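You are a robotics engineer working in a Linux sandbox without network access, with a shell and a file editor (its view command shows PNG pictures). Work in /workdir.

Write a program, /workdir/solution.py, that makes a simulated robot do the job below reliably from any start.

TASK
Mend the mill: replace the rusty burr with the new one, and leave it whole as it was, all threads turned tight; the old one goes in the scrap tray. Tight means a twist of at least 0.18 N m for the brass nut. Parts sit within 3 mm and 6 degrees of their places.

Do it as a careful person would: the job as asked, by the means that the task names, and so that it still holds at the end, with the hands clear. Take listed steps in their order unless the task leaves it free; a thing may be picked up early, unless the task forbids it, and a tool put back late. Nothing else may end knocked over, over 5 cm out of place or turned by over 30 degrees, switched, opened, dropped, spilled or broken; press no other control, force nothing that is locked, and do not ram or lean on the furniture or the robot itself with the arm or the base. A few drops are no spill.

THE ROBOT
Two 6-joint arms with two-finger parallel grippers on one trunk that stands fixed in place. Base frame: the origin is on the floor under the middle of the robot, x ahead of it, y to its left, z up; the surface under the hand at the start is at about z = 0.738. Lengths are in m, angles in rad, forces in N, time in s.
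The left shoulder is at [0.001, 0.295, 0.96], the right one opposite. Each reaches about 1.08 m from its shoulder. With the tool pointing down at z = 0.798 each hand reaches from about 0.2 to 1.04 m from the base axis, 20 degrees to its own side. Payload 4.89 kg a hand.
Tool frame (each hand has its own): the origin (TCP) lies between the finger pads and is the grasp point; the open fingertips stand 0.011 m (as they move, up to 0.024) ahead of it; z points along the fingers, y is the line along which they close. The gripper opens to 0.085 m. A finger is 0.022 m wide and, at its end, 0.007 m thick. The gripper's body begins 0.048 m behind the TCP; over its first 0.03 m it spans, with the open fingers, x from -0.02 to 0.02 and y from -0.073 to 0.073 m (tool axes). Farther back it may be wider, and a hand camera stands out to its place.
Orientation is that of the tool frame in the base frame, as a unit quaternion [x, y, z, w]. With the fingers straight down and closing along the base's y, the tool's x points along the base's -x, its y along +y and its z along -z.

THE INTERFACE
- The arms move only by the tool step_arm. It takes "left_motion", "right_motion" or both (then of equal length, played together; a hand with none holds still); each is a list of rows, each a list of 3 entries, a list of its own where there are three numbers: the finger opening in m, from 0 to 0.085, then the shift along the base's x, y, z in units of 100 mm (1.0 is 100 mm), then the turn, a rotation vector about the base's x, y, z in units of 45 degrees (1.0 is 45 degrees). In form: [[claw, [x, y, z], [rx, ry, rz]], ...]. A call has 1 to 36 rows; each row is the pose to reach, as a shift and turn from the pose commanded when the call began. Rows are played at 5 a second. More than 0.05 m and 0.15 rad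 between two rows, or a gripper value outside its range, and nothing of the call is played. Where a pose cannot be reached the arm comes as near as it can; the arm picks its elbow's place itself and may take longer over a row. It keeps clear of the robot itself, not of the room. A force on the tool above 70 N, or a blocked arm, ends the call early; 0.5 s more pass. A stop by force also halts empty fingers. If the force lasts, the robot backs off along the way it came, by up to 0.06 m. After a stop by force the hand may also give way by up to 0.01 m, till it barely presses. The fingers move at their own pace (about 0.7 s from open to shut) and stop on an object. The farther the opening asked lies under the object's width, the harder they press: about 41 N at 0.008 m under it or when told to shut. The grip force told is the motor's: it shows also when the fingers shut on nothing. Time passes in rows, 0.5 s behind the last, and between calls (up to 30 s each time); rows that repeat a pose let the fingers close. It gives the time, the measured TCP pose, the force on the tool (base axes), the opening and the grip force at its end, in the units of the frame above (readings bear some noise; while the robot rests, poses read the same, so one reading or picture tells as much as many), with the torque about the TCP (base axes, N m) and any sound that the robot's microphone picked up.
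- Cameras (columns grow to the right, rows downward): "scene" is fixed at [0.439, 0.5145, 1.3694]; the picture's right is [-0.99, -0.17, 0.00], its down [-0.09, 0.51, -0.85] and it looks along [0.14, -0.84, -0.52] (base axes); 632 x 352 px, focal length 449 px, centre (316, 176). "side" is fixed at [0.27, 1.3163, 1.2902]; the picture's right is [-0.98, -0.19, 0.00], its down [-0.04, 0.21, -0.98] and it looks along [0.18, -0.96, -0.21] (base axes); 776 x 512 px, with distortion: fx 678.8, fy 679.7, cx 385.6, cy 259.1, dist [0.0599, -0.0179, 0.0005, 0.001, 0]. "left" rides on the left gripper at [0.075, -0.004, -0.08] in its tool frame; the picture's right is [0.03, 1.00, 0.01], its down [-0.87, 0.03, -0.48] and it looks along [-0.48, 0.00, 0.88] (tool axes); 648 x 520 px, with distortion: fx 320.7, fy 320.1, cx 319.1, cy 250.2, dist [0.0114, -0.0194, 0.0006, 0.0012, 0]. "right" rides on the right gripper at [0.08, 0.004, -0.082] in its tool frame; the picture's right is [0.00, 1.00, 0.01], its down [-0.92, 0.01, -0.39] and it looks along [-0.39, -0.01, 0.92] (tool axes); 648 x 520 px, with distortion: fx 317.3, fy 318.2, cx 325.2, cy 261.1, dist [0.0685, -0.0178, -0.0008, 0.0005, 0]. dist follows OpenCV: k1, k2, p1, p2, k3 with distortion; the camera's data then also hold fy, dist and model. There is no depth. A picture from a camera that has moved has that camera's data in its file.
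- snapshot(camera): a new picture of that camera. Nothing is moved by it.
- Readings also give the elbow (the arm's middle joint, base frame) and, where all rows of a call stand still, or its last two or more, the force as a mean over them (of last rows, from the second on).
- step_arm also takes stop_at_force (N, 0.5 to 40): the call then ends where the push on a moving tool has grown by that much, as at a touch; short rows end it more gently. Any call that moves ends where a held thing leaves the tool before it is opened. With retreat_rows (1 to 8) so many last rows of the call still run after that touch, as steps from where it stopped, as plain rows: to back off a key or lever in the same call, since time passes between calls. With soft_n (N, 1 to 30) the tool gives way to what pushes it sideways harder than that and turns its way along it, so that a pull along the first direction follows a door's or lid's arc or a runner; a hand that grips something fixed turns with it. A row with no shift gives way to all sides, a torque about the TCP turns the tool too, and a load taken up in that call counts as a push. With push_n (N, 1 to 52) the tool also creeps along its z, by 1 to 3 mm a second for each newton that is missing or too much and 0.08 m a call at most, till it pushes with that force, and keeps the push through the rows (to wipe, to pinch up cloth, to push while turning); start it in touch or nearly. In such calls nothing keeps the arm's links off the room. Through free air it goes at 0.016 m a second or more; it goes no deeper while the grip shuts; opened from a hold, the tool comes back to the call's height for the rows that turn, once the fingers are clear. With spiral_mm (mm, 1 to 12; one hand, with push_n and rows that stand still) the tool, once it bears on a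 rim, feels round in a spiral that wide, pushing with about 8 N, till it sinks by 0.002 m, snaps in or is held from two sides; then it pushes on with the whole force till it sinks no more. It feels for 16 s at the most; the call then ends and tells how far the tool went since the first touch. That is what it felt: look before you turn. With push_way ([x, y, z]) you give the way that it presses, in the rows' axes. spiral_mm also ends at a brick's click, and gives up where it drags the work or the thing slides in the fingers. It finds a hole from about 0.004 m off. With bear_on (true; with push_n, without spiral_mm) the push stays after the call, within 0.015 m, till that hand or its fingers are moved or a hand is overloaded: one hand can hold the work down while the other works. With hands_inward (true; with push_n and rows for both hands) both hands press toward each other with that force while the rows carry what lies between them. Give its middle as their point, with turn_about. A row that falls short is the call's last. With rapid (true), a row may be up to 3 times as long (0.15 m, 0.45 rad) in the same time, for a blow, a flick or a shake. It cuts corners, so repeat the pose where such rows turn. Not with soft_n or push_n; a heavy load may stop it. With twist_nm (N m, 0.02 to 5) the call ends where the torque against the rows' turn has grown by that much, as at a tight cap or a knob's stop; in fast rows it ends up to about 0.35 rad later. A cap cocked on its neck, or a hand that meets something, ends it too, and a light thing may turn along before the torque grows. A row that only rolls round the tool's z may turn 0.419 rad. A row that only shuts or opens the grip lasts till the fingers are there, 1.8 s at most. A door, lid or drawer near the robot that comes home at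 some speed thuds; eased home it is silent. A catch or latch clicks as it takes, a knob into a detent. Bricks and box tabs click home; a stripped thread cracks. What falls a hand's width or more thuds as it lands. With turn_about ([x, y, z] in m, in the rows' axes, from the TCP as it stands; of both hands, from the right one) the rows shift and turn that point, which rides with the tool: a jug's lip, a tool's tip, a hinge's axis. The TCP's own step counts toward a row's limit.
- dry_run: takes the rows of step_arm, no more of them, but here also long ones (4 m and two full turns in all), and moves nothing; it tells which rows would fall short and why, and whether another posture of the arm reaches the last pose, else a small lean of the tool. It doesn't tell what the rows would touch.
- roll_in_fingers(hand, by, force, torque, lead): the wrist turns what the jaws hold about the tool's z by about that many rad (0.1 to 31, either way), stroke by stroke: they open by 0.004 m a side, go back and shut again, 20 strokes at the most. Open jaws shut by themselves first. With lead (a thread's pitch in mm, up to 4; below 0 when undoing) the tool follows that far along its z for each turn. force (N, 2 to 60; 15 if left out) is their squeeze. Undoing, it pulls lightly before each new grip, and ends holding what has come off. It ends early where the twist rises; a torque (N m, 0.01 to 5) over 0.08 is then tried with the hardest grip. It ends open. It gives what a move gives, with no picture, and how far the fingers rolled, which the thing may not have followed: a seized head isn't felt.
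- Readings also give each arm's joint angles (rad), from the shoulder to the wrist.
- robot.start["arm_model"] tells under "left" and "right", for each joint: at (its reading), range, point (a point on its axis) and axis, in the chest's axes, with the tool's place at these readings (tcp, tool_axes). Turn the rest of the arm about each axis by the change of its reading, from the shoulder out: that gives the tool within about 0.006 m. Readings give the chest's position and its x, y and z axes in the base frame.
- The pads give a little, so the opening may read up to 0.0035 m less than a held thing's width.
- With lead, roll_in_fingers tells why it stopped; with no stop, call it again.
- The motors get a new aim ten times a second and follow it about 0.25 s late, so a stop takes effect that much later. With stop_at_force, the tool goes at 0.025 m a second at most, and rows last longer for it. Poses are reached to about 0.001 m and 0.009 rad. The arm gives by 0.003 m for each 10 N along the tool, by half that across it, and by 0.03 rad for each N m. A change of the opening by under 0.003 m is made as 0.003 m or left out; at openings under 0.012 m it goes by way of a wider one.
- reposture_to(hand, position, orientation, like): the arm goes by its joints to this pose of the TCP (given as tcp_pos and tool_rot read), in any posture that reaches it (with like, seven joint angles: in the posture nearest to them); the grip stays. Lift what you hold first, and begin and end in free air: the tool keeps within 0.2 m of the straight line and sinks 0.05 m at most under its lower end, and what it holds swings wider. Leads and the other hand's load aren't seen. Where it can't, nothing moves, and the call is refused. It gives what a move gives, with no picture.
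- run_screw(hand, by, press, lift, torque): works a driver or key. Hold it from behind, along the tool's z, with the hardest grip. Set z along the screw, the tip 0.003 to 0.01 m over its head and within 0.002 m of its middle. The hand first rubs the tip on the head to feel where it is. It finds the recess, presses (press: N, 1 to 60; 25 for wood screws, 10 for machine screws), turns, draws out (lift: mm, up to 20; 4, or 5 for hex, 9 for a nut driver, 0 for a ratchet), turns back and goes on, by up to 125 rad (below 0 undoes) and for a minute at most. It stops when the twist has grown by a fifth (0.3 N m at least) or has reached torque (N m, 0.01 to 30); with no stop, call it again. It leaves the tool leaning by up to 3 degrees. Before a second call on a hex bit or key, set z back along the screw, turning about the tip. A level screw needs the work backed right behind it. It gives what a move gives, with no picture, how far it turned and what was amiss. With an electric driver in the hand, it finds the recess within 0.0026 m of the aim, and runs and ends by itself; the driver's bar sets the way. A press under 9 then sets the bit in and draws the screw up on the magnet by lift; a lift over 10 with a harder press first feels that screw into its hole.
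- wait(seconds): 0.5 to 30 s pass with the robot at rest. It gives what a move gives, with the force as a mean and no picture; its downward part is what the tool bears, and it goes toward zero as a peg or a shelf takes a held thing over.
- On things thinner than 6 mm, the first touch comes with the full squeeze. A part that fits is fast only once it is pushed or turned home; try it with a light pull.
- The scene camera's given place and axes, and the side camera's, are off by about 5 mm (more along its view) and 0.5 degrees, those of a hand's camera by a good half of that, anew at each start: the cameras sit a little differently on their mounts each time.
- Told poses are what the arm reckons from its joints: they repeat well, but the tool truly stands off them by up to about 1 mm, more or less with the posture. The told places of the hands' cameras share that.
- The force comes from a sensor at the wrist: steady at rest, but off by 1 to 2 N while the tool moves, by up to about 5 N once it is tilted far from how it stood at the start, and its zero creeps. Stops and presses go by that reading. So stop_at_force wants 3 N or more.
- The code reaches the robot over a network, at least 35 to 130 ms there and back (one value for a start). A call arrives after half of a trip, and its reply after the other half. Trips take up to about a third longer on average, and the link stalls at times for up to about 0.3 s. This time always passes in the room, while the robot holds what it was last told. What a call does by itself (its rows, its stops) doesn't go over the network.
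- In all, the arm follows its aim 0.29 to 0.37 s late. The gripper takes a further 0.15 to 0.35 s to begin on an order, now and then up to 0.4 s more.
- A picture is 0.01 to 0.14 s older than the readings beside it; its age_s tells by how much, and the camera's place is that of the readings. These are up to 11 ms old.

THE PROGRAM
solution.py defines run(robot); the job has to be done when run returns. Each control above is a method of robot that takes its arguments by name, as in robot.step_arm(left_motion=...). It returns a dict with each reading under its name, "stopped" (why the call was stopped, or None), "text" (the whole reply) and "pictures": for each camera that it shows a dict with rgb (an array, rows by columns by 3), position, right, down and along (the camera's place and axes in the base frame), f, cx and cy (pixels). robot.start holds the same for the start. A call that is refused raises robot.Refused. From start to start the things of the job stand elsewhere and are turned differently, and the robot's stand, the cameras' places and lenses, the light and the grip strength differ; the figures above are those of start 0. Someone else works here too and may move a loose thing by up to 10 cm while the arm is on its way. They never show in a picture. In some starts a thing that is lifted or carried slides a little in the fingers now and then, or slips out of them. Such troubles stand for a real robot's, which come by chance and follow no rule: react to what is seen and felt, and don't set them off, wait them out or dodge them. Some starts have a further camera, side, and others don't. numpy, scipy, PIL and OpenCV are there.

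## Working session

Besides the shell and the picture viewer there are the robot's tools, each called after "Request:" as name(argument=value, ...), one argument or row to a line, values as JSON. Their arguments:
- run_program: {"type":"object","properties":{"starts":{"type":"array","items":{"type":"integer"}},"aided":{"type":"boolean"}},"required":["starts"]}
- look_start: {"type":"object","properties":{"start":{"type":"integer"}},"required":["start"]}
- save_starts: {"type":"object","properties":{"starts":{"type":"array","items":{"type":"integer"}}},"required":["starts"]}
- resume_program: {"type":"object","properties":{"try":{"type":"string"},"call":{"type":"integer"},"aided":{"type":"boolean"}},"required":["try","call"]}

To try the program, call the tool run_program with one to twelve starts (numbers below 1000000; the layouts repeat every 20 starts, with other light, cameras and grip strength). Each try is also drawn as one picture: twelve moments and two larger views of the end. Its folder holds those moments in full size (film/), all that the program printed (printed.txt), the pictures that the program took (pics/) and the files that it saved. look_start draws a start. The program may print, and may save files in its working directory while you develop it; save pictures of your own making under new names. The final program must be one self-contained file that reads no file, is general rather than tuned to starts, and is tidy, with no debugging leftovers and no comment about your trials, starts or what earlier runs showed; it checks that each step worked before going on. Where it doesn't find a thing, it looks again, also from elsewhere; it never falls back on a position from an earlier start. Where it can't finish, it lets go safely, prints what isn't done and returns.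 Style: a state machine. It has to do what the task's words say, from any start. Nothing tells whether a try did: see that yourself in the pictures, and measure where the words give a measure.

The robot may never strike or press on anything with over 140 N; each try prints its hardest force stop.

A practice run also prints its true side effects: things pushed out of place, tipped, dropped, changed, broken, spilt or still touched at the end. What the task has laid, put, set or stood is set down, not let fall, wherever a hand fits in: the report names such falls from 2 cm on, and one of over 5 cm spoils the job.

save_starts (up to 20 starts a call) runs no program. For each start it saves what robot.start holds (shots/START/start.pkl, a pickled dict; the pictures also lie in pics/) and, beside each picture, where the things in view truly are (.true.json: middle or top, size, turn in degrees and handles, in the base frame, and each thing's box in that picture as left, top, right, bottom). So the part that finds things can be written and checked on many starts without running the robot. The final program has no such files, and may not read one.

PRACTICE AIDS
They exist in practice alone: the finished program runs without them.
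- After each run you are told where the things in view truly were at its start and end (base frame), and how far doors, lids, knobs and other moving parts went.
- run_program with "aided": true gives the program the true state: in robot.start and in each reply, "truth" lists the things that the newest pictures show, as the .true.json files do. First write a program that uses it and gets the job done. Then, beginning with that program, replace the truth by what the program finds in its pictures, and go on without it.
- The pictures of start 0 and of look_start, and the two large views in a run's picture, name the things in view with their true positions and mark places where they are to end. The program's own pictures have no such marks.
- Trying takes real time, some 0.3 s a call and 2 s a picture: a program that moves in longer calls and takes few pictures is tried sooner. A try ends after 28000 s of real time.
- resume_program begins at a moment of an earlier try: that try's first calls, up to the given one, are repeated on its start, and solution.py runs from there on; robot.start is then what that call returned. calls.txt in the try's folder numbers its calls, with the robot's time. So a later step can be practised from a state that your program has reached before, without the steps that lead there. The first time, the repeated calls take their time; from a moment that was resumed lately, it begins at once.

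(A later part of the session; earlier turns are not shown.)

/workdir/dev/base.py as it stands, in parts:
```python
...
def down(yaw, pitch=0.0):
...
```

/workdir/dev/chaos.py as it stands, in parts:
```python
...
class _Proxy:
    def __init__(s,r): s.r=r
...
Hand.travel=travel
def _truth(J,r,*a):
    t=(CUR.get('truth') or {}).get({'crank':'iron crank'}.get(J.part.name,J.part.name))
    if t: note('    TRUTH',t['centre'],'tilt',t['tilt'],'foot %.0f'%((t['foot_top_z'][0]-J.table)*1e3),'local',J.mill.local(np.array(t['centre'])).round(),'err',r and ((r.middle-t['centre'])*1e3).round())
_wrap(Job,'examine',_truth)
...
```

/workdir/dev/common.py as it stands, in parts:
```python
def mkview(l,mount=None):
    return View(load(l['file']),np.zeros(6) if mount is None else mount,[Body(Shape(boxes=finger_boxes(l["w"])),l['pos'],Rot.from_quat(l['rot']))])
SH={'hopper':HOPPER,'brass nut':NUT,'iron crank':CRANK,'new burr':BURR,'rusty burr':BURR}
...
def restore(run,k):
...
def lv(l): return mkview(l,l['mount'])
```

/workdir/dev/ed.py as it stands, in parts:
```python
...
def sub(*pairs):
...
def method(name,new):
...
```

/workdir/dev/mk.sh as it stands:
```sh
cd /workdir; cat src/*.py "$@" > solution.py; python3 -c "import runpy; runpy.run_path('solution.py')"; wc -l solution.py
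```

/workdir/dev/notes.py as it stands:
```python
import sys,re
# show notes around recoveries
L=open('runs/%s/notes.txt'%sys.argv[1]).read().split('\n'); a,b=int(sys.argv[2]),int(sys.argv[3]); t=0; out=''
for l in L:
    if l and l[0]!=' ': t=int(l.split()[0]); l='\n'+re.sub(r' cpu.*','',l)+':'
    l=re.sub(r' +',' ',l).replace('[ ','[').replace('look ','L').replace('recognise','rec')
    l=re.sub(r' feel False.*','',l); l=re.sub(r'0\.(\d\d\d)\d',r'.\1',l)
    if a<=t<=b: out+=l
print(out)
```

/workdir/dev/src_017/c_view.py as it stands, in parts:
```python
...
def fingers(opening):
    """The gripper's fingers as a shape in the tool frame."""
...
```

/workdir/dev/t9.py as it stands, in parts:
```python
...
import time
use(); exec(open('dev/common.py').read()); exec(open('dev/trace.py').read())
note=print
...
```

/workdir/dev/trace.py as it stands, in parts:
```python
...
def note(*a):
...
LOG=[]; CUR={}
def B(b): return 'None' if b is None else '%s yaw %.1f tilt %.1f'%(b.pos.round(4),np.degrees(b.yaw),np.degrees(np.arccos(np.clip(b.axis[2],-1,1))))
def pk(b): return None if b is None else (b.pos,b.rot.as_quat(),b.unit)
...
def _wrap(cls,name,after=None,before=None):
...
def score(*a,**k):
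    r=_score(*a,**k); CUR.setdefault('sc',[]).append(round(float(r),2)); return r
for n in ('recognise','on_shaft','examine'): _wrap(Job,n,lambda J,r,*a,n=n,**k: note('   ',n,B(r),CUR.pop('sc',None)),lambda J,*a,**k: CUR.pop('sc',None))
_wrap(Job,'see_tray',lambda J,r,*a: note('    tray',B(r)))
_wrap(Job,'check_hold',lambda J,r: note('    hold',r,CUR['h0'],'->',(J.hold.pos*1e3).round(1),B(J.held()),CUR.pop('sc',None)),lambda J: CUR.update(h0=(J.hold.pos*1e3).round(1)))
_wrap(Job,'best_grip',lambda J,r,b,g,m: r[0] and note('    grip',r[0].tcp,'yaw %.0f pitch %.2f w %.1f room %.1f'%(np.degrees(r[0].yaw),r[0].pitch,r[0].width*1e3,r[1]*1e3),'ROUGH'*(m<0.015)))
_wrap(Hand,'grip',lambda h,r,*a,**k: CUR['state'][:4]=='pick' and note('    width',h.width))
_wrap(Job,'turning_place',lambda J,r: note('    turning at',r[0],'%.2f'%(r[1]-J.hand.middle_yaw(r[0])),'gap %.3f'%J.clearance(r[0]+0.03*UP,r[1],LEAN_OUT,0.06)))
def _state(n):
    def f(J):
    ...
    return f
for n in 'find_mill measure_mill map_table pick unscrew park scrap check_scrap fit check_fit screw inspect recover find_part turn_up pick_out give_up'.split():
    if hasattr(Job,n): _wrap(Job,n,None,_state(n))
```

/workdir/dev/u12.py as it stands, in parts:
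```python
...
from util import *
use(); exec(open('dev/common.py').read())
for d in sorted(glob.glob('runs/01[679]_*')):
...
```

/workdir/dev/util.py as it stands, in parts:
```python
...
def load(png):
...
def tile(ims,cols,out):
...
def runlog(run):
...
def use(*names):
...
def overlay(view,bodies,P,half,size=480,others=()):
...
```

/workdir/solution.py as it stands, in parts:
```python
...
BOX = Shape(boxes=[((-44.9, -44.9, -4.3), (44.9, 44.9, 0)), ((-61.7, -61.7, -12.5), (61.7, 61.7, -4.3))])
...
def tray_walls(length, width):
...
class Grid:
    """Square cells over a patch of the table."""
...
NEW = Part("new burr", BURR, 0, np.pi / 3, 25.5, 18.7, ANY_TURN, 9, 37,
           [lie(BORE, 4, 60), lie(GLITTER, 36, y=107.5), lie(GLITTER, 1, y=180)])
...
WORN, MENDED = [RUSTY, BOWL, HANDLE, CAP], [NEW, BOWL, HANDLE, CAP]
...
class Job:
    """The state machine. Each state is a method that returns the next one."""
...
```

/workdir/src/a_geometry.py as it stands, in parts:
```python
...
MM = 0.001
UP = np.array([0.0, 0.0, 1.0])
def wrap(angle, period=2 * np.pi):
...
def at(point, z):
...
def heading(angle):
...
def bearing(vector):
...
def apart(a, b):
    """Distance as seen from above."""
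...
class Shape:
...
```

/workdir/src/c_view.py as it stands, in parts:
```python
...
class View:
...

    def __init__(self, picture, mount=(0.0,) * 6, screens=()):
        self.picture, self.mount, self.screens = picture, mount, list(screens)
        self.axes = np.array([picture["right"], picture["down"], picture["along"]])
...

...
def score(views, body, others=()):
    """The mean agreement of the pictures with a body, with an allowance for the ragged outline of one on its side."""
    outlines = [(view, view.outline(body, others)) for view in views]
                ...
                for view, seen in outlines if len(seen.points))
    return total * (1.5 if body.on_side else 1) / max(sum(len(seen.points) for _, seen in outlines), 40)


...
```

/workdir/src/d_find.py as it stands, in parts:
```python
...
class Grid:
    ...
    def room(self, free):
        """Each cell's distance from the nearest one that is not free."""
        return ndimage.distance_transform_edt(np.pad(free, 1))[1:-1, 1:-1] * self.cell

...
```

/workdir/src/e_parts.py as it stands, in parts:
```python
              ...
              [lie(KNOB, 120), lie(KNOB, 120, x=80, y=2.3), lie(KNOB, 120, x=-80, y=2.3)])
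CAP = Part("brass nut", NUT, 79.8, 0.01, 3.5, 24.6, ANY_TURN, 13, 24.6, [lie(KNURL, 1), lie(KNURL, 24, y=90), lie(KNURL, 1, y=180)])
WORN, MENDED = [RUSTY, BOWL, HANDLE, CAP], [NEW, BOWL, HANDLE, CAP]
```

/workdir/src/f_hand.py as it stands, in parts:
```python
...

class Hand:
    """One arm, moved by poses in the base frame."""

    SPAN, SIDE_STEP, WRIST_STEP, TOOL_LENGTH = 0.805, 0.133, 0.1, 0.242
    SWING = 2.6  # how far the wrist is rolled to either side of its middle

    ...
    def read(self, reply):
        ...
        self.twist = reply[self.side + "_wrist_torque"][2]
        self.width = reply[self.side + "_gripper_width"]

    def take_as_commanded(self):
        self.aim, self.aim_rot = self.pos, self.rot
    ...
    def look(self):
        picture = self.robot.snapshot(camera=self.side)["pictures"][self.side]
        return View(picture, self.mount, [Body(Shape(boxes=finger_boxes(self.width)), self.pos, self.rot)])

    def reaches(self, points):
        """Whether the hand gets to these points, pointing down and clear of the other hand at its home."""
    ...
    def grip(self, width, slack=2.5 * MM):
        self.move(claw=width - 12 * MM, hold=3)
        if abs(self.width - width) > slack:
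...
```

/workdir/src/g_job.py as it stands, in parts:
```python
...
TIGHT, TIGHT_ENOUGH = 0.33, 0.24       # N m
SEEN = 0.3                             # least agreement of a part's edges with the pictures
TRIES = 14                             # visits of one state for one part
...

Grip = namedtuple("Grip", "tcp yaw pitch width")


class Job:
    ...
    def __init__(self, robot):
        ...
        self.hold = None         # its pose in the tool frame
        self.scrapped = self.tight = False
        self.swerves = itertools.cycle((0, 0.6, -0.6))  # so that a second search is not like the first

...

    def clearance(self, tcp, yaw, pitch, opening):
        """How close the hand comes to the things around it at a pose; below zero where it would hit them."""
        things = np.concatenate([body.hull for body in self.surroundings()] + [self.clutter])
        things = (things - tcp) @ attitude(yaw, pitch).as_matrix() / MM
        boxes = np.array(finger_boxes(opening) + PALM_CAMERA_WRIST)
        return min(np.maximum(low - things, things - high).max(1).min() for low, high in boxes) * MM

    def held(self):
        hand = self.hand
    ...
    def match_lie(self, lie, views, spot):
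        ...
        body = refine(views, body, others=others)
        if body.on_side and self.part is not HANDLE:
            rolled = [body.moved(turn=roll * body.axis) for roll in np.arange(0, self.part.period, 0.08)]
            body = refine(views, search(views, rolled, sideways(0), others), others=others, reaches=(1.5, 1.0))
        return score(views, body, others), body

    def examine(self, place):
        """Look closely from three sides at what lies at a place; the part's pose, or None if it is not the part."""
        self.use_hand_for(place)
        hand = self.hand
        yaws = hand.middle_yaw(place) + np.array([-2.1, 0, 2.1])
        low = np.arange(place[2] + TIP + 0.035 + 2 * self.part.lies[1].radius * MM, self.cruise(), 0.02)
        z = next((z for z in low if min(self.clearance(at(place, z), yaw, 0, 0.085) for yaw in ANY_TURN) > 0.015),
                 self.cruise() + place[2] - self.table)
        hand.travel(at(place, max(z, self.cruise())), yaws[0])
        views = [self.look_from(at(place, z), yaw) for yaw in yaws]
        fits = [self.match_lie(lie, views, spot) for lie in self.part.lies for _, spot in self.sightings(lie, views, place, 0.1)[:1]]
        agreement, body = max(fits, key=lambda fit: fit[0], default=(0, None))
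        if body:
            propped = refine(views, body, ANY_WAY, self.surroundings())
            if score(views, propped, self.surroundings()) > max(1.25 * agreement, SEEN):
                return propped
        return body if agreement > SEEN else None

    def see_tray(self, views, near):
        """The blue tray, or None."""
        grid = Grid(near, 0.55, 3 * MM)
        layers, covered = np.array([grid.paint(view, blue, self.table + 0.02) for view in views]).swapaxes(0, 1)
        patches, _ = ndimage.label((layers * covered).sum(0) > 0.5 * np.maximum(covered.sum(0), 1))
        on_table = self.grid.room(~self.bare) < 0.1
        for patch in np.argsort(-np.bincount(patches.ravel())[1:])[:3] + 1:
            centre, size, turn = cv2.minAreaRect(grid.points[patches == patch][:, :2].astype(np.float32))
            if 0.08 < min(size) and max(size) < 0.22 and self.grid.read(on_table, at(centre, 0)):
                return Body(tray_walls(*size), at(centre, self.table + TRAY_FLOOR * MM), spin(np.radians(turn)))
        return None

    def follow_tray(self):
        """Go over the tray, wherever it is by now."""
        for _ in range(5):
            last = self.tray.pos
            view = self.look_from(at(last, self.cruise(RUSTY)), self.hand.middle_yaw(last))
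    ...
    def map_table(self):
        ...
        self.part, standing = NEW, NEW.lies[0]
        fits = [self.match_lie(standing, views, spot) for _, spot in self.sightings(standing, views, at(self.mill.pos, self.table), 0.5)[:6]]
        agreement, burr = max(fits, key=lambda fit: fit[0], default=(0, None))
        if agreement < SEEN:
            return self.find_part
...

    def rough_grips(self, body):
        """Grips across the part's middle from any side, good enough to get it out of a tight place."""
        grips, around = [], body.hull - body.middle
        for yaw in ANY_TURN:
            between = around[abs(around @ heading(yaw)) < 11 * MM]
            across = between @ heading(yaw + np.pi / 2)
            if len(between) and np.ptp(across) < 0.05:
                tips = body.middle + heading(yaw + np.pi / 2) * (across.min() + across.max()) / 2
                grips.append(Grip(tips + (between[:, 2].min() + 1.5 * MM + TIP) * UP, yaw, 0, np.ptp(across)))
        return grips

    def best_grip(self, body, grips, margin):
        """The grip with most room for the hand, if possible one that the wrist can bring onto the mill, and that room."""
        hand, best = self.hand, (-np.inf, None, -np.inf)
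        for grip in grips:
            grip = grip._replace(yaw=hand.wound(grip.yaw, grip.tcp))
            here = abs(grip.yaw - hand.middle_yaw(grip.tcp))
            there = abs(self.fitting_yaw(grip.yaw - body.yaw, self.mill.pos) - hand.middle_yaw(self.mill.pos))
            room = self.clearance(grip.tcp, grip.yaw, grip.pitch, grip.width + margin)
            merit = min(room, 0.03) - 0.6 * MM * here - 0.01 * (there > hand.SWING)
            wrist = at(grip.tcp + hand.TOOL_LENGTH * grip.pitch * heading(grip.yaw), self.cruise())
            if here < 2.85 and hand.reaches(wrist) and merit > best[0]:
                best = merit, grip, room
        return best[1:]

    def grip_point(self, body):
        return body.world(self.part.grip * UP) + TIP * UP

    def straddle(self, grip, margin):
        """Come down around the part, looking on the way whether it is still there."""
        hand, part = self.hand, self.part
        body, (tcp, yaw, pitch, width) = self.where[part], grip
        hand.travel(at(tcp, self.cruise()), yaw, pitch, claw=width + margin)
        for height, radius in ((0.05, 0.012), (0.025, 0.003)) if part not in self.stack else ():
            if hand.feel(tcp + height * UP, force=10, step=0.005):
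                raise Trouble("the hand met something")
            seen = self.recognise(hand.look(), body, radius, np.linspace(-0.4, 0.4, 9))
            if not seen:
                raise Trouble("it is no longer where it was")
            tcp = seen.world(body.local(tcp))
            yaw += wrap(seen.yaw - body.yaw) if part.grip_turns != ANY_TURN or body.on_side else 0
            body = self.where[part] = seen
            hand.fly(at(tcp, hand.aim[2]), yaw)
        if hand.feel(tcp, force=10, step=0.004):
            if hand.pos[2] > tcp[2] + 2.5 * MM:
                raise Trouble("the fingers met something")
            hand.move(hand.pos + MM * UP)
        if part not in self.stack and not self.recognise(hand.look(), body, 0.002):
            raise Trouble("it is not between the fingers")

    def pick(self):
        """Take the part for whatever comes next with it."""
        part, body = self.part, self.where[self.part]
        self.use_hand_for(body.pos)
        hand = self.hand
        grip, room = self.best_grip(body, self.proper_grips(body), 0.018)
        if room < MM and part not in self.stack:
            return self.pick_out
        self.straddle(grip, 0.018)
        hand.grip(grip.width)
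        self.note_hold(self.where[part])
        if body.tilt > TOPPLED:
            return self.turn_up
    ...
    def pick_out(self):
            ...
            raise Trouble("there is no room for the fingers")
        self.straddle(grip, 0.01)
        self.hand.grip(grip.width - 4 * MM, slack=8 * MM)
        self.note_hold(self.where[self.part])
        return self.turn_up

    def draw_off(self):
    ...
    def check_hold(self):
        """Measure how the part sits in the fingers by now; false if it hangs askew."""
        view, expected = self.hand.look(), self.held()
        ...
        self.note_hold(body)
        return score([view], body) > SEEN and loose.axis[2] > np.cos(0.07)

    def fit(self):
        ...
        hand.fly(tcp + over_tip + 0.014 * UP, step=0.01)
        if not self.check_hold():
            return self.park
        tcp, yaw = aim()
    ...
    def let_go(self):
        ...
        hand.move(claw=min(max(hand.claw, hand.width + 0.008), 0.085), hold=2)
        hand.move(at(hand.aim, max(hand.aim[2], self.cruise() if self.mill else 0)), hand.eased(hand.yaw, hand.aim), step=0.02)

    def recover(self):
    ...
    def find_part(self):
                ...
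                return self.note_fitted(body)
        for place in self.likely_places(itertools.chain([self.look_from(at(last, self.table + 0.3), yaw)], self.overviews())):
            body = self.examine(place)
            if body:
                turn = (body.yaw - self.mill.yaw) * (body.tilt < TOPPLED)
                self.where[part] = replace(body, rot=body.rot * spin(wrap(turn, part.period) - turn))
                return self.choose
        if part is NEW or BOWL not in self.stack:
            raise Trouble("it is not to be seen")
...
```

```bash
cd /workdir && cp -r src dev/src_020 && cd dev && python3 - <<'E'
from ed import *
sub('''CAP = Part("brass nut", NUT, 79.8, 0.01, 3.5, 24.6, ANY_TURN, 13, 24.6, [lie(KNURL, 1), lie(KNURL, 24, y=90), lie(KNURL, 1, y=180)])''',
'''CAP = Part("brass nut", NUT, 79.8, 0.01, 3.5, 24.6, ANY_TURN, 13, 24.6,
           [lie(KNURL, 1), lie(KNURL, 24, y=90), lie(KNURL, 24, y=46), lie(KNURL, 1, y=180)])''',
'''ndimage.distance_transform_edt(np.pad(free, 1))[1:-1, 1:-1] * self.cell''','''ndimage.distance_transform_edt(free) * self.cell''')
E
cd .. && timeout 570 python3 dev/u10.py 020 | cut -c1-150 | sed 's/tilt None d-1//; s/(-1)//g'
```

```text
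tart105 31 crank    0:0.68  80:0.23  80:0.29
tart105 38 crank    0:0.61  80:0.23  80:0.22
tart105 51 crank    0:0.13  80:0.84  80:0.31
tart105 58 crank    0:0.63  80:0.22  80:0.20
tart108 16 crank    0:0.17  80:0.69  80:0.37
tart108 28 new burr    0:0.51 108:0.22 180:0.24
tart108 45 crank    0:0.61  80:0.20  80:0.15
tart108 57 brass nut    0:0.48  90:0.34  46:0.49 180:0.46
tart108 61 brass nut    0:0.51  90:0.39  46:0.50 180:0.48
tart108 65 brass nut    0:0.51  90:0.33  46:0.49 180:0.49
tart108 69 brass nut    0:0.50  90:0.36  46:0.50 180:0.48
tart108 73 brass nut    0:0.51  90:0.35  46:0.49 180:0.48
tart108 77 brass nut    0:0.49  90:0.41  46:0.50 180:0.46
tart108 81 brass nut    0:0.49  90:0.33  46:0.50 180:0.46
tart108 85 brass nut    0:0.51  90:0.35  46:0.49 180:0.48
tart108 89 brass nut    0:0.47  90:0.34  46:0.48 180:0.45
tart108 93 brass nut    0:0.49  90:0.35  46:0.49 180:0.46
tart108 97 brass nut    0:0.51  90:0.34  46:0.47 180:0.48
tart108 101 brass nut    0:0.49  90:0.35  46:0.49 180:0.48
tart108 105 brass nut    0:0.48  90:0.32  46:0.49 180:0.45
tart108 109 brass nut    0:0.49  90:0.36  46:0.47 180:0.49
tart110 34 crank    0:0.15  80:0.83  80:0.35
tart110 41 crank    0:0.57  80:0.20  80:0.15
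tart117 23 new burr    0:0.02 108:0.20 180:0.02
tart117 26 new burr    0:0.48 108:0.23 180:0.23
tart117 48 brass nut    0:0.62  90:0.26  46:0.42 180:0.31
tart118 14 brass nut    0:0.41  90:0.32  46:0.48 180:0.56
tart118 31 hopper    0:0.68  68:0.17
tart118 48 brass nut    0:0.31  90:0.68  46:0.38 180:0.22
tart118 55 brass nut    0:0.28  90:0.59  46:0.46 180:0.26
tart118 62 brass nut    0:0.39  90:0.28  46:0.44 180:0.58
tart118 69 brass nut    0:0.30  90:0.70  46:0.39 180:0.23
tart118 76 brass nut    0:0.39  90:0.31  46:0.45 180:0.60
tart118 83 brass nut    0:0.30  90:0.67  46:0.41 180:0.23
tart118 90 brass nut    0:0.64  90:0.34  46:0.42 180:0.35
tart120 31 crank    0:0.10  80:0.25  80:0.16
tart120 36 crank    0:0.05  80:0.13  80:0.12
tart120 39 crank    0:0.13  80:0.24  80:0.14
tart120 43 crank    0:0.67  80:0.21  80:0.27
tart120 50 crank    0:0.67  80:0.22  80:0.27
tart121 44 brass nut    0:0.20  90:0.33  46:0.38 180:0.13
tart121 49 brass nut    0:0.18  90:0.30  46:0.37 180:0.11
tart121 53 brass nut    0:0.19  90:0.31  46:0.40 180:0.11
tart121 56 brass nut    0:0.08  90:0.31  46:0.12 180:0.05
tart121 61 brass nut    0:0.30  90:0.33  46:0.90 180:0.23
tart121 68 brass nut    0:0.35  90:0.38  46:0.92 180:0.24
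tart121 75 brass nut    0:0.33  90:0.36  46:0.94 180:0.24
tart121 81 brass nut    0:0.36  90:0.35  46:0.96 180:0.26
tart121 87 brass nut    0:0.34  90:0.37  46:0.94 180:0.25
tart121 94 brass nut    0:0.35  90:0.39  46:0.96 180:0.26
tart121 101 brass nut    0:0.36  90:0.37  46:0.95 180:0.25
tart121 108 brass nut    0:0.33  90:0.35  46:0.88 180:0.24
tart121 115 brass nut    0:0.35  90:0.37  46:0.90 180:0.25
tart121 122 brass nut    0:0.29  90:0.34  46:0.95 180:0.20
tart121 129 brass nut    0:0.26  90:0.62  46:0.37 180:0.20
tart121 136 brass nut    0:0.25  90:0.64  46:0.37 180:0.20
tart123 26 hopper    0:0.65  68:0.25
```

```bash
cd /workdir && timeout 570 python3 dev/u10.py 019 | grep burr | cut -c1-150 | head -50; cat dev/ed.py
```

```text
start16 26 new burr tilt 108 d349   0:0.08(230) 108:0.13(290) 180:0.11(277)
start16 29 new burr tilt 108 d3   0:0.03(17) 108:0.44(2) 180:0.09(4)
start16 36 new burr tilt 0 d2   0:0.49(1) 108:0.05(102) 180:0.03(110)
start17 33 new burr tilt 108 d2   0:0.01(92) 108:0.47(0) 180:0.11(8)
start17 40 new burr tilt 108 d7   0:0.04(118) 107:0.64(1) 180:0.11(7)
start17 47 new burr tilt 0 d4   0:0.50(1) 108:0.17(102) 180:0.09(119)
start18 18 rusty burr tilt 108 d9   0:0.18(9) 108:0.78(2) 180:0.13(9)
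start18 25 rusty burr tilt 0 d1   0:0.62(1) 108:0.22(8) 180:0.24(1)
start18 39 new burr tilt 108 d2   0:0.06(18) 108:0.53(2) 180:0.14(8)
start18 45 new burr tilt 108 d2   0:0.06(18) 108:0.51(1) 180:0.14(8)
start18 51 new burr tilt 108 d5   0:0.10(93) 108:0.49(1) 180:0.13(8)
start18 57 new burr tilt 108 d4   0:0.08(93) 108:0.45(1) 180:0.11(8)
start18 63 new burr tilt 108 d2   0:0.08(100) 108:0.53(1) 180:0.15(8)
start19 28 new burr tilt 108 d22   0:0.02(126) 107:0.52(0) 180:0.14(10)
_start8 23 new burr tilt 0 d8   0:0.51(1) 108:0.30(86) 180:0.14(10)
_start9 20 rusty burr tilt 108 d2   0:0.19(5) 108:0.62(0) 180:0.15(9)
_start9 27 rusty burr tilt 0 d4   0:0.59(0) 108:0.26(6) 180:0.11(10)
_start9 41 new burr tilt 108 d248   0:0.04(299)
_start9 45 new burr tilt 108 d253   0:0.07(297)
_start9 48 new burr tilt 108 d23   0:0.01(116) 108:0.61(1) 180:0.17(7)
_start9 53 new burr tilt 108 d234   0:0.03(333) 108:0.32(282)
_start9 56 new burr tilt 108 d21   0:0.01(116) 108:0.53(1) 180:0.15(7)
_start9 61 new burr tilt 108 d234   0:0.03(331) 107:0.04(349) 180:0.01(345)
_start9 64 new burr tilt 108 d14   0:0.37(47) 108:0.56(1) 180:0.17(7)
_start9 69 new burr tilt 108 d49   0:0.11(59) 108:0.34(7) 180:0.13(11)
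_start9 72 new burr tilt 108 d17   0:0.23(47) 107:0.37(3) 180:0.12(18)
import glob,re
FILES=sorted(glob.glob('/workdir/src/*.py'))
def sub(*pairs):
    for a,b in zip(pairs[::2],pairs[1::2]):
        hits=[(f,open(f).read().count(a)) for f in FILES if a in open(f).read()]
        if sum(n for _,n in hits)!=1: print('!! FAILED',hits,a[:90]); continue
        f=hits[0][0]; s=open(f).read(); open(f,'w').write(s.replace(a,b))
def method(name,new):
    hits=[(f,m) for f in FILES for m in re.finditer(r'^( *)def %s\(.*?\n(?=\n+(?:\1[^ \n]|[^ \n])|\Z)'%name,open(f).read(),re.S|re.M)]
    if len(hits)!=1: print('!! FAILED',name,len(hits)); return
    f,m=hits[0]; s=m.string
    open(f,'w').write(s[:m.start()]+new.lstrip('\n')+(s[m.end():] if new else s[m.end():].lstrip('\n')))
```

```bash
cd /workdir/dev && python3 - <<'E'
from ed import *
sub('''with an allowance for the ragged outline of one on its side."""''','''with an allowance for the ragged outline of a lying burr."""''',
'''(1.5 if body.on_side else 1)''','''(1.5 if body.on_side and body.shape is BURR else 1)''',
'''    def __init__(self, picture, mount=(0.0,) * 6, screens=()):
        self.picture, self.mount, self.screens = picture, mount, list(screens)''',
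'''    def __init__(self, picture, mount=(0.0,) * 6, screens=(), time=0.0):
        self.picture, self.mount, self.screens, self.time = picture, mount, list(screens), time''',
'''self.pos, self.rot)])

    def reaches''','''self.pos, self.rot)], self.time)

    def reaches''',
'''        self.width = reply[self.side + "_gripper_width"]
''','''        self.width = reply[self.side + "_gripper_width"]
        self.time = reply["time_s"]
''',
'''class Hand:
''','''def backed(tcp, yaw, pitch, z):
    """Where the hand gets to by backing away along its fingers up to the height z."""
    return at(tcp + (z - tcp[2]) * np.tan(pitch) * heading(yaw), z)


class Hand:
''',
'''SEEN = 0.3                             # least agreement of a part's edges with the pictures''',
'''SEEN, SURE = 0.3, 0.38                 # agreement of a part's edges with the pictures: the least, and beyond doubt''',
'''        self.scrapped = self.tight = False
''','''        self.missed = []         # the grips that have failed since the last one that held
        self.scrapped = self.tight = False
''',
'''        if body.on_side and self.part is not HANDLE:''','''        if body.on_side and self.part not in (HANDLE, CAP):''',
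'''        hand.move(at(hand.aim, max(hand.aim[2], self.cruise() if self.mill else 0)), hand.eased(hand.yaw, hand.aim), step=0.02)
''','''        hand.move(yaw=hand.eased(hand.yaw, hand.aim, hand.RANGE))
        hand.rise(self.cruise() if self.mill else 0)
''',
'''    SWING = 2.6  # how far the wrist is rolled to either side of its middle''',
'''    SWING, RANGE = 2.6, 2.85  # how far the wrist is rolled to either side of its middle: as a rule, and at most''',
'''        if not self.check_hold():
            return self.park''','''        if not self.check_hold():
            return self.move_out''',
'''false if it hangs askew."""''','''false if it hangs askew or upside down."""''',
'''        return score([view], body) > SEEN and loose.axis[2] > np.cos(0.07)''',
'''        flipped = replace(body, pos=body.world(top), rot=body.rot * DOWN)
        return score([view], body) > max(SEEN, score([view], flipped)) and loose.tilt < 0.07''',
'''        for place in self.likely_places(itertools.chain([self.look_from(at(last, self.table + 0.3), yaw)], self.overviews())):
            body = self.examine(place)
            if body:
                turn = (body.yaw - self.mill.yaw) * (body.tilt < TOPPLED)
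                self.where[part] = replace(body, rot=body.rot * spin(wrap(turn, part.period) - turn))
                return self.choose
''','''        found = Fit(SEEN, None)
        for place in self.likely_places(itertools.chain([self.look_from(at(last, self.table + 0.3), yaw)], self.overviews())):
            found = best_of([found, self.examine(place)])
            if found.agreement > SURE:
                break
        if found.body:
            turn = (found.body.yaw - self.mill.yaw) * (found.body.tilt < TOPPLED)
            self.where[part] = replace(found.body, rot=found.body.rot * spin(wrap(turn, part.period) - turn))
            return self.choose
''',
'''        fits = [self.match_lie(standing, views, spot) for _, spot in self.sightings(standing, views, at(self.mill.pos, self.table), 0.5)[:6]]
        agreement, burr = max(fits, key=lambda fit: fit[0], default=(0, None))
''','''        sightings = self.sightings(standing, views, at(self.mill.pos, self.table), 0.5)
        agreement, burr = best_of(self.match_lie(standing, views, spot) for _, spot in sightings[:6])
''',
'''        return score(views, body, others), body
''','''        return Fit(score(views, body, others), body)
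''',
'''Grip = namedtuple("Grip", "tcp yaw pitch width")
''','''Grip = namedtuple("Grip", "tcp yaw pitch width skew", defaults=[0])
Fit = namedtuple("Fit", "agreement body")


def best_of(fits):
    return max(fits, key=lambda fit: fit.agreement, default=Fit(0, None))
''')
method('eased','''
    def eased(self, yaw, point, limit=SWING):
        """The nearest yaw that keeps the wrist off its stops."""
        middle = self.middle_yaw(point)
        return np.clip(yaw, middle - limit, middle + limit)
''')
method('travel','''
    def rise(self, z):
        """Back away along the fingers, or straight up if they lean far over."""
        if self.aim[2] < z - 3 * MM:
            self.move(backed(self.aim, self.yaw, self.pitch * (self.pitch < 0.6), z), step=0.025)

    def travel(self, point, yaw, pitch=0.0, claw=None):
        """Rise to the point's height first, then go over to it."""
        self.rise(point[2])
        self.fly(point, yaw, pitch, claw=claw, step=0.025 if self.held_width else 0.04)
''')
method('clearance','''
    def clearance(self, tcp, yaw, pitch, opening):
        """How close the hand comes to the things around it on its way to a pose; below zero where it would hit them."""
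        things = np.concatenate([body.hull for body in self.surroundings()] + [self.clutter])
        things = (things - tcp) @ attitude(yaw, pitch).as_matrix() / MM
        boxes = np.array(finger_boxes(opening) + PALM_CAMERA_WRIST)
        return min(np.maximum(at(low, -np.inf) - things, things - high).max(1).min() for low, high in boxes) * MM
''')
method('examine','''
    def examine(self, place):
        """Look closely from three sides at what lies at a place, and fit the part to it."""
        self.use_hand_for(place)
        hand = self.hand
        yaws = hand.middle_yaw(place) + np.array([-2.1, 0, 2.1])
        low = np.arange(place[2] + TIP + 0.035 + 2 * self.part.lies[1].radius * MM, self.cruise(), 0.02)
        z = next((z for z in low if min(self.clearance(at(place, z), yaw, 0, 0.085) for yaw in ANY_TURN) > 0.015),
                 self.cruise() + place[2] - self.table)
        hand.travel(at(place, max(z, self.cruise())), yaws[0])
        views = [self.look_from(at(place, z), yaw) for yaw in yaws]
        if self.part is CAP:
            self.catch_if_rolling(views, place)
        fit = best_of(self.match_lie(lie, views, spot) for lie in self.part.lies for _, spot in self.sightings(lie, views, place, 0.1)[:1])
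        if fit.body:
            propped = refine(views, fit.body, ANY_WAY, self.surroundings())
            fit = best_of([fit, Fit(0.8 * score(views, propped, self.surroundings()), propped)])
        return fit

    def catch_if_rolling(self, views, place):
        """If three pictures show the nut moving steadily over the table, stop it between the fingers."""
        hand, width = self.hand, CAP.girth * self.mill.unit
        track = [spot for view in views for _, spot in self.sightings(CAP.lies[1], [view], place, 0.15)[:1]]
        if len(track) == 3 and apart(track[0], track[2]) > max(6 * MM, 4 * apart(track[1], (track[0] + track[2]) / 2)):
            speed = (track[2] - track[0]) / (views[2].time - views[0].time)
            tcp = at(track[2] + speed * (4 + (self.cruise() - self.table) / 0.025), self.table + TIP + 3 * MM)
            grips = [Grip(tcp, bearing(speed) + side * np.pi / 2, 0, width) for side in (-1, 1)]
            grip, room = self.best_grip(self.seat(CAP), grips, 0.05)
            if room > MM and self.grid.read(self.bare, tcp):
                hand.travel(at(tcp, self.cruise()), grip.yaw, claw=width + 0.05)
                if not hand.feel(tcp, step=0.005):
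                    hand.grip(width)
            raise Trouble("it was rolling away")
''')
method('rough_grips','''
    def rough_grips(self, body):
        """Grips across the part's middle from any side and at any lean, good enough to get it out of a tight place."""
        def section(yaw):
            between = around[abs(around @ heading(yaw)) < 11 * MM]
            return between @ heading(yaw + np.pi / 2), between[:, 2]

        grips, around = [], body.hull - body.middle
        for yaw in self.proper_grips(body)[0].yaw + np.array(ANY_TURN):
            across, heights = section(yaw)
            if np.ptp(across) < 0.05:
                skew = abs(np.ptp(section(yaw + 0.2)[0]) - np.ptp(section(yaw - 0.2)[0]))
                foot = body.middle + heading(yaw + np.pi / 2) * (across.min() + across.max()) / 2 + heights.min() * UP
                for pitch in (0, -0.25, 0.25, -0.45, 0.45):
                    tips = foot + (1.5 + 11 * abs(np.sin(pitch))) * MM * UP
                    grips.append(Grip(tips - attitude(yaw, pitch).apply(TIP * UP), yaw, pitch, np.ptp(across), skew))
        return grips
''')
method('best_grip','''
    def best_grip(self, body, grips, margin):
        """The grip with most room for the hand, if possible one that the wrist can bring onto the mill, and that room."""
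        hand, best = self.hand, (-np.inf, None, -np.inf)
        for grip in grips:
            grip = grip._replace(yaw=hand.wound(grip.yaw, grip.tcp))
            tcp, yaw, pitch, width, skew = grip
            here = abs(yaw - hand.middle_yaw(tcp))
            there = abs(self.fitting_yaw(yaw - body.yaw, self.mill.pos) - hand.middle_yaw(self.mill.pos))
            room = min(self.clearance(tcp, yaw, pitch, width + margin), 0.02)
            misses = sum(apart(tcp, old.tcp) < 5 * MM and abs(yaw - old.yaw) < 0.3 for old in self.missed)
            room -= misses * (room / 2 + 2 * MM)
            merit = room - 0.6 * MM * here - 0.01 * (there > hand.SWING) - 0.02 * abs(pitch) - 3 * skew
            wrist = at(backed(tcp, yaw, pitch, self.cruise() + hand.TOOL_LENGTH), self.cruise())
            if max(here, abs(yaw - hand.middle_yaw(wrist))) < hand.RANGE and hand.reaches(wrist) and merit > best[0]:
                best = merit, grip, room
        return best[1:]
''')
method('straddle','''
    def straddle(self, grip, margin):
        """Come down around the part, looking on the way whether it is still there."""
        hand, part = self.hand, self.part
        body, (tcp, yaw, pitch, width, _) = self.where[part], grip
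        hand.travel(backed(tcp, yaw, pitch, self.cruise()), yaw, pitch, claw=width + margin)
        for height, radius in ((0.05, 0.012), (0.025, 0.003)) if part not in self.stack else ():
            if hand.feel(backed(tcp, yaw, pitch, tcp[2] + height), force=10, step=0.005):
                raise Trouble("the hand met something")
            seen = self.recognise(hand.look(), body, radius, np.linspace(-0.4, 0.4, 9))
            if not seen:
                raise Trouble("it is no longer where it was")
            if part.grip_turns == ANY_TURN and abs(body.axis[2]) > 0.9:
                tcp = tcp + seen.pos - body.pos
            else:
                tcp, yaw = seen.world(body.local(tcp)), yaw + (seen.rot * body.rot.inv()).as_rotvec()[2]
            body = self.where[part] = seen
            hand.fly(backed(tcp, yaw, pitch, hand.aim[2]), yaw)
        if hand.feel(tcp, force=10, step=0.004):
            if hand.pos[2] > tcp[2] + 2.5 * MM:
                raise Trouble("the fingers met something")
            hand.move(hand.pos + MM * UP)
        if part not in self.stack and not self.recognise(hand.look(), body, 0.002):
            raise Trouble("it is not between the fingers")

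    def take(self, grip, margin, slack):
        self.missed.append(grip)
        self.straddle(grip, margin)
        self.hand.grip(grip.width, slack)
        self.note_hold(self.where[self.part])
        self.missed.clear()
''')
sub('''        self.straddle(grip, 0.018)
        hand.grip(grip.width)
        self.note_hold(self.where[part])
''','''        self.take(grip, 0.018, 2.5 * MM)
''','''        self.straddle(grip, 0.01)
        self.hand.grip(grip.width - 4 * MM, slack=8 * MM)
        self.note_hold(self.where[self.part])
        return self.turn_up
''','''        self.take(grip, 0.01, 9 * MM)
        return self.move_out
''','''        self.move(claw=width - 12 * MM, hold=3)''','''        self.move(claw=max(width - slack - 9.5 * MM, 0), hold=3)''',
'''room -= misses * (room / 2 + 2 * MM)''','''room -= misses * (abs(room) / 2 + 2 * MM)''')
method('turning_place','''
    def turning_place(self, roll, pitch):
        """A free place, and a yaw with the wrist at about this roll, at which the hand has room to lean."""
        def merit(option):
            place, yaw = option
            gaps = [self.clearance(place + 0.03 * UP, yaw, pitch, 0.06), 0.04,
                    apart(hand.forearm_end(place + 0.2 * pitch * heading(yaw)), self.mill.pos) - 0.15 * abs(pitch)]
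            detour = 0.03 * apart(place, self.mill.pos) + 0.004 * abs(yaw - hand.middle_yaw(place) - roll)
            return 2 * min(gaps) + min(grid.read(room, place), 0.1) - detour

        hand, grid, room = self.hand, self.grid, self.free_room()
        good = (room > min(0.06, 0.5 * room.max())) & (apart(grid.points, hand.base) > 0.4)
        options = [(place, yaw) for place in grid.points[::10, ::10][good[::10, ::10]] + self.table * UP
                   for yaw in hand.eased(hand.middle_yaw(place) + roll + np.array([0, -0.7, 0.7, -1.4, 1.4]), place)
                   if hand.reaches(place + 0.27 * pitch * heading(yaw))]
        if not options:
            raise Trouble("there is no room to put it down")
        return max(options, key=merit)
''')
method('turn_up','''
    def lay_down(self, roll, pitch):
        """Put the held part on a free place with the hand at this pitch, and let it settle as it will."""
        hand = self.hand
        place, yaw = self.turning_place(roll, pitch)
        hand.travel(at(place, self.cruise() + hand.pos[2] - TIP - self.held().bottom + 0.03), yaw, hand.pitch)
        hand.fly(at(place, hand.pos[2] + self.table + 0.06 - self.held().bottom), step=0.025)
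        hand.fly(pitch=pitch, turn=0.08)
        hand.feel(at(hand.aim, self.table + 0.01), step=0.003)
        hand.release(0.024)
        hand.move(hand.aim + 0.08 * UP, step=0.01)
        hand.fly(at(place, self.cruise()), pitch=0)
        return self.find_part

    def turn_up(self):
        """Tip a toppled part toward standing."""
        return self.lay_down(0, min(LEAN_IN + self.held().tilt, LEAN_OUT))

    def move_out(self):
        """Put a badly held part down so that a proper grip on it is easy."""
        return self.lay_down(wrap(self.hand.yaw - self.proper_grips(self.held())[0].yaw), self.hand.pitch)
''')
E
cd .. && python3 - <<'E'
s=open('dev/trace.py').read()
s=s.replace("for n in ('recognise','on_shaft','examine'): _wrap(Job,n,lambda J,r,*a,n=n,**k: note('   ',n,B(r),","for n in ('recognise','on_shaft','examine'): _wrap(Job,n,lambda J,r,*a,n=n,**k: note('   ',n,B(r[1] if n=='examine' else r),")
s=s.replace("lambda J,r: note('    turning at'","lambda J,r,roll,pitch: note('    turning at'").replace("r[1],LEAN_OUT,0.06","r[1],pitch,0.06").replace("turn_up pick_out","turn_up move_out pick_out")
s=s.replace("def B(b): return 'None' if b is None else '%s yaw %.1f tilt %.1f'%(b.pos.round(4),np.degrees(b.yaw),","def B(b): return 'None' if b is None else '%s yaw %.1f tilt %.1f'%(b.pos.round(4),np.degrees(b.yaw if abs(b.axis[2])>0.9 else bearing(b.axis)),")
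open('dev/trace.py','w').write(s)
s=open('dev/chaos.py').read().replace("def _truth(J,r,*a):\n","def _truth(J,r,*a):\n    r=r[1]\n"); open('dev/chaos.py','w').write(s)
s=open('dev/common.py').read().replace("Rot.from_quat(l['rot']))])","Rot.from_quat(l['rot']))],l['t'])"); open('dev/common.py','w').write(s)
E
sh dev/mk.sh dev/trace.py
cat > dev/u13.py <<'E'
import sys,time; sys.path.insert(0,'dev')
from util import *
use(); exec(open('dev/common.py').read())
J,L=restore('020_start108',57)
b=Body(NUT,np.array([.527,-.289,.744]),spin(0),J.mill.unit)
t=time.time(); print(J.best_grip(b,J.rough_grips(b),0.01),time.time()-t)
J,L=restore('020_start121',68); V=[lv(L[i]) for i in (66,67,68)]; place=at(L[68]['pos'],J.table); lie=CAP.lies[2]
s,b=J.match_lie(lie,V,J.sightings(lie,V,place,0.1)[0][1]); print(s,b.pos,b.axis)
print(J.best_grip(b,J.proper_grips(b),0.018)); print(J.best_grip(b,J.rough_grips(b),0.01))
for run,k in (('121',44),('121',49),('121',53),('121',56),('121',68),('108',57),('118',14),('118',48)):
    J,L=restore('020_start'+run,k); V=[lv(L[i]) for i in (k-2,k-1,k)]; place=at(L[k]['pos'],J.table)
    print(run,k,[(round(v.time),s[:2]) for v in V for _,s in J.sightings(CAP.lies[1],[v],place,0.15)[:1]])
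for d in sorted(glob.glob('runs/020_*')):
    L=runlog(d[5:]); out=[]
    for k,l in enumerate(L):
        if l['state']=='fit' or (d[-3:]=='118' and k in (44,65,79)):
            J,_=restore(d[5:],k); v=lv(l); J.hand.look=lambda:v
            if l['state']!='fit':
                b=J.where[CAP]; body=replace(b,pos=b.world(17*UP),rot=spin(0))
            else: J.check_hold(); body=J.held()
            top=J.part.shape.hull[:,2].max()*UP
            out.append('%s %.2f/%.2f'%(J.part.name[:3],score([v],body),score([v],replace(body,pos=body.world(top),rot=body.rot*DOWN))))
    print(d[-3:],*out)
E
python3 dev/u13.py
```

```text
1443 solution.py
(Grip(tcp=array([ 0.523, -0.293,  0.771]), yaw=np.float64(0.7853981633974483), pitch=-0.25, width=np.float64(0.024372089431555537), skew=np.float64(1.762266049581615e-05)), np.float64(0.0024190980902895802)) 0.39124035835266113
0.611273766081711 [ 0.808 -0.072  0.752] [0.688 0.212 0.695]
(None, -inf)
(Grip(tcp=array([ 0.814, -0.07 ,  0.772]), yaw=np.float64(0.29844844187086667), pitch=0, width=np.float64(0.024853129756787475), skew=np.float64(2.0816681711721685e-17)), np.float64(-0.004218368191030557))
121 44 [(526, array([ 0.573, -0.144])), (530, array([ 0.583, -0.141])), (535, array([ 0.597, -0.136]))]
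121 49 [(562, array([ 0.675, -0.114])), (567, array([ 0.686, -0.109])), (571, array([ 0.7  , -0.106]))]
121 53 [(585, array([ 0.74 , -0.093])), (590, array([ 0.751, -0.09 ])), (594, array([ 0.764, -0.085]))]
121 56 [(606, array([0.229, 0.622])), (611, array([0.224, 0.644])), (616, array([0.281, 0.636]))]
121 68 [(699, array([ 0.815, -0.068])), (703, array([ 0.815, -0.068])), (708, array([ 0.815, -0.068]))]
108 57 [(585, array([ 0.528, -0.29 ])), (590, array([ 0.525, -0.29 ])), (594, array([ 0.528, -0.29 ]))]
118 14 [(196, array([0.436, 0.005])), (201, array([0.436, 0.002])), (205, array([0.439, 0.002]))]
118 48 [(533, array([0.48, 0.32])), (538, array([0.48, 0.32])), (543, array([0.477, 0.32 ]))]
105 new 0.52/0.37 hop 0.58/0.01 cra 0.53/0.04 bra 0.53/0.25
108 new 0.49/0.29 hop 0.54/0.02 cra 0.40/0.07
110 new 0.50/0.21 hop 0.51/0.03 cra 0.52/-0.03 bra 0.51/0.20
112 new 0.49/0.31 hop 0.55/0.01 cra 0.59/0.07 bra 0.55/0.19
116 new 0.54/0.25 hop 0.58/0.04 cra 0.57/0.02 bra 0.59/0.27
117 new 0.53/0.31 hop 0.53/0.02 cra 0.54/0.01 bra 0.55/0.18
118 new 0.50/0.25 hop 0.55/0.02 cra 0.56/0.05 bra 0.25/0.52 bra 0.28/0.53 bra 0.30/0.57 bra 0.68/0.29
119 new 0.49/0.23 hop 0.54/0.02 cra 0.60/0.04 bra 0.62/0.26
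120 new 0.52/0.24 hop 0.57/0.00 cra 0.57/0.03 bra 0.55/0.18
121 new 0.47/0.35 hop 0.58/0.00 cra 0.55/0.08
122 new 0.50/0.28 hop 0.56/0.05 cra 0.62/0.02 bra 0.62/0.24
123 new 0.51/0.37 hop 0.62/0.04 cra 0.49/0.05 bra 0.62/0.28
```

```bash
cd /workdir && cat > dev/mkres.py <<'E'
import sys,pickle,base64,zlib,subprocess,glob
# mkres.py run look state : solution.py that goes on from that look
run,k,state=sys.argv[1],int(sys.argv[2]),sys.argv[3]
L=pickle.load(open(f'runs/{run}/log.pkl','rb')); M=pickle.load(open(f'runs/{run}/maps.pkl','rb'))
blob=base64.b64encode(zlib.compress(pickle.dumps((L[k],M)))).decode()
open('/tmp/res.py','w').write('''
import base64,zlib
def run(robot):
    l,M=pickle.loads(zlib.decompress(base64.b64decode(%r)))
    PARTS={p.name:p for p in WORN+[NEW]}
    def unpk(t,shape): return None if t is None else Body(shape,t[0],Rot.from_quat(t[1]),t[2])
    J=Job(robot); d=l['job']; J.mill=unpk(d['mill'],BOX); t=d['tray']; J.tray=unpk(t[0],tray_walls(*t[1])); J.stack=[PARTS[n] for n in d['stack']]
    J.where={PARTS[n]:unpk(b,PARTS[n].shape) for n,b in d['where'].items()}; J.part=PARTS.get(d['part']); J.hold=J.part and unpk(d['hold'],J.part.shape); J.scrapped=d['scrapped']
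    J.hand=getattr(J,l['side']); J.hand.mount=l['mount']; J.hand.yaw=J.hand.wound(J.hand.yaw,J.hand.pos)
    J.grid=Grid(J.mill.pos,0.6,4*MM); J.bare,J.top,J.clutter=M
    J.find_mill=J.%s; J.run()
'''%(blob,state))
subprocess.run(['sh','dev/mk.sh','dev/trace.py','/tmp/res.py']+sys.argv[4:])
c=[l.split()[0] for l in open(f'runs/{run}/calls.txt') if 'snapshot' in l]; print('call',c[k],L[k]['t'])
E
python3 dev/mkres.py 020_start121 41 find_part
```

```text
1454 solution.py
call 257 519.6
```

Request:
resume_program(
  try="020_start121",
  call=257,
)

```text
start 121: the program ran to its end; ended at 895 s after 178 calls; force stops 0; side effects: none; picture: runs/021_start121/film.png
truly, at the start (base frame, m): new burr middle [0.702, 0.249, 0.765], turned -160.0 degrees; hopper middle [0.645, 0.004, 0.858], turned -88.0 degrees; iron crank middle [0.647, -0.04, 0.911], turned -88.0 degrees; brass nut middle [0.645, 0.004, 0.915], turned -88.0 degrees; rusty burr middle [0.645, 0.004, 0.842], turned -88.0 degrees; scrap tray top [0.698, -0.274, 0.751], turned -103.0 degrees
truly, at the end (base frame, m): new burr middle [0.645, 0.004, 0.842], turned -148.0 degrees; hopper middle [0.645, 0.004, 0.858], turned -88.0 degrees; iron crank middle [0.647, -0.04, 0.911], turned -88.0 degrees; brass nut middle [0.645, 0.004, 0.915], turned 106.0 degrees; rusty burr middle [0.7, -0.274, 0.769], turned -119.0 degrees; scrap tray top [0.698, -0.274, 0.751], turned -103.0 degrees
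find_part, brass nut: it was rolling away
find_part, brass nut: it was rolling away
find_part, brass nut: it was rolling away
The mill is mended and the rusty burr is in the scrap tray.
```

```bash
cd /workdir && python3 dev/notes.py 021_start121 0 100000 | cut -c1-330 | head -24; python3 dev/mkres.py 020_start108 54 find_part
```

```text
520 FIND_PART brass nut: L0 L1 L2 L3 grip [.639 -.118 .773] yaw -68 pitch 0.00 w 25.5 room -26.6 
536 RECOVER brass nut:
540 FIND_PART brass nut: L4 L5 L6 L7 examine [.653 -.118 .752] yaw 19.5 tilt 46.0 [0.22, 0.19, 0.34, 0.21, 0.36] L8 L9 L10 L11 grip [.777 -.081 .773] yaw -73 pitch 0.00 w 25.5 room -3.9 
585 RECOVER brass nut:
588 FIND_PART brass nut: L12 L13 L14 L15 grip [.844 -.062 .773] yaw -73 pitch 0.00 w 25.5 room -22.8 
609 RECOVER brass nut:
613 FIND_PART brass nut: L16 L17 L18 L19 examine [.808 -.072 .752] yaw 18.6 tilt 46.0 [0.3, 0.24, 0.58, 0.21, 0.59]
635 PICK brass nut:
635 PICK_OUT brass nut: grip [.814 -.070 .772] yaw 19 pitch 0.00 w 24.9 room -5.1 ROUGH L20 rec [.807 -.071 .752] yaw 15.8 tilt 46.0 [0.37] L21 rec [.807 -0.072 .752] yaw 17.0 tilt 46.0 [0.41] L22 rec [.808 -.071 .752] yaw 16.9 tilt 46.0 [0.33] width .024
661 MOVE_OUT brass nut: turning at [.565 .204 .746] 2.60 gap 0.053 feel True [0.9 0.3 23.1] [-0.2, 0.9, 1.9]
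688 FIND_PART brass nut: L23 L24 L25 L26 examine [.578 .207 .746] yaw 5.8 tilt 0.0 [0.56, 0.21, 0.31, 0.3, 0.57]
711 PICK brass nut: grip [.578 .207 .774] yaw 47 pitch 0.00 w 25.5 room 20.0  L27 rec [.578 .207 .746] yaw -104.9 tilt 0.0 [0.63] L28 rec [.578 0.208 .746] yaw -100.5 tilt 0.0 [0.53] L29 rec [.578 .207 .746] yaw -78.2 tilt 0.0 [0.58] width .025
735 FIT brass nut: L30 hold True [0.2 0.2 27.7] -> [0.5 0.4 27.7] [.645 .004 .928] yaw 61.8 tilt 0.0 [0.53, 0.19] feel True [-0.1 -0.3 9.6] [0.1, 0.3, 1.5]
750 CHECK_FIT brass nut: L31 on_shaft [.645 .004 0.914 ] yaw -61.1 tilt 0.0 [0.65]
752 SCREW brass nut: twist 0.35
882 INSPECT brass nut: L32 on_shaft [.645 .004 .824] yaw -87.7 tilt 0.0 [0.62] on_shaft [.645 .004 .891] yaw -87.6 tilt 0.1 [0.53] on_shaft [.645 .004 .905] yaw -68.9 tilt 0.0 [0.7]
1454 solution.py
call 281 578.9
```

```bash
cd /workdir && cat > dev/u13.py <<'E'
import sys,time; sys.path.insert(0,'dev')
from util import *
use(); exec(open('dev/common.py').read())
ims=[]
for k in (42,43,44):
    J,L=restore('020_start121',k); V=[lv(L[k])]; place=at(L[k]['pos'],J.table)
    F=[J.match_lie(lie,V,J.sightings(lie,V,place,0.1)[0][1]) for lie in CAP.lies]
    print([(round(f.agreement,2),round(np.degrees(f.body.tilt)),round(np.degrees(bearing(f.body.axis)))) for f in F])
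    b=best_of(F).body; ims.append(overlay(V[0],[b],b.middle,0.025,250))
tile(ims,3,'v/u1.png')
E
python3 dev/u13.py
```

```text
[(np.float64(0.35), 0, 0), (np.float64(0.27), 90, -174), (np.float64(0.72), 46, 17), (np.float64(0.29), 180, -3)]
[(np.float64(0.39), 0, 0), (np.float64(0.31), 90, 103), (np.float64(0.51), 46, 18), (np.float64(0.29), 180, 0)]
[(np.float64(0.36), 0, 0), (np.float64(0.26), 90, -173), (np.float64(0.63), 46, 16), (np.float64(0.26), 180, 0)]
```

View /workdir/v/u1.png

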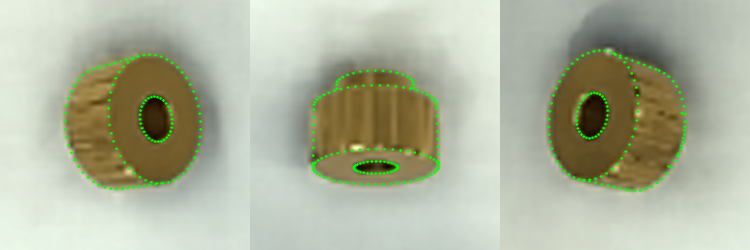

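Request:
resume_program(
  try="020_start108",
  call=281,
)

```text
start 108: the program ran to its end; ended at 1073 s after 225 calls; force stops 0; side effects: none; picture: runs/022_start108/film.png
truly, at the start (base frame, m): new burr middle [0.703, -0.023, 0.764], turned 33.0 degrees; hopper middle [0.607, -0.224, 0.854], turned -105.0 degrees; iron crank middle [0.596, -0.266, 0.906], turned -105.0 degrees; brass nut middle [0.607, -0.224, 0.91], turned -15.0 degrees; rusty burr middle [0.607, -0.224, 0.839], turned -105.0 degrees; scrap tray top [0.573, -0.543, 0.749], turned -117.0 degrees; scrap tray middle [0.573, -0.543, 0.759], turned -117.0 degrees; leaflet middle [0.842, -0.422, 0.872], turned -106.0 degrees
truly, at the end (base frame, m): new burr middle [0.607, -0.224, 0.839], turned 76.0 degrees; hopper middle [0.607, -0.224, 0.854], turned -105.0 degrees; iron crank middle [0.596, -0.266, 0.906], turned -105.0 degrees; brass nut middle [0.607, -0.224, 0.91], turned -102.0 degrees; rusty burr middle [0.575, -0.545, 0.768], turned -133.0 degrees; scrap tray top [0.573, -0.543, 0.749], turned -117.0 degrees; scrap tray middle [0.573, -0.543, 0.759], turned -117.0 degrees
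move_out, brass nut: it slipped out of the fingers
The mill is mended and the rusty burr is in the scrap tray.
```

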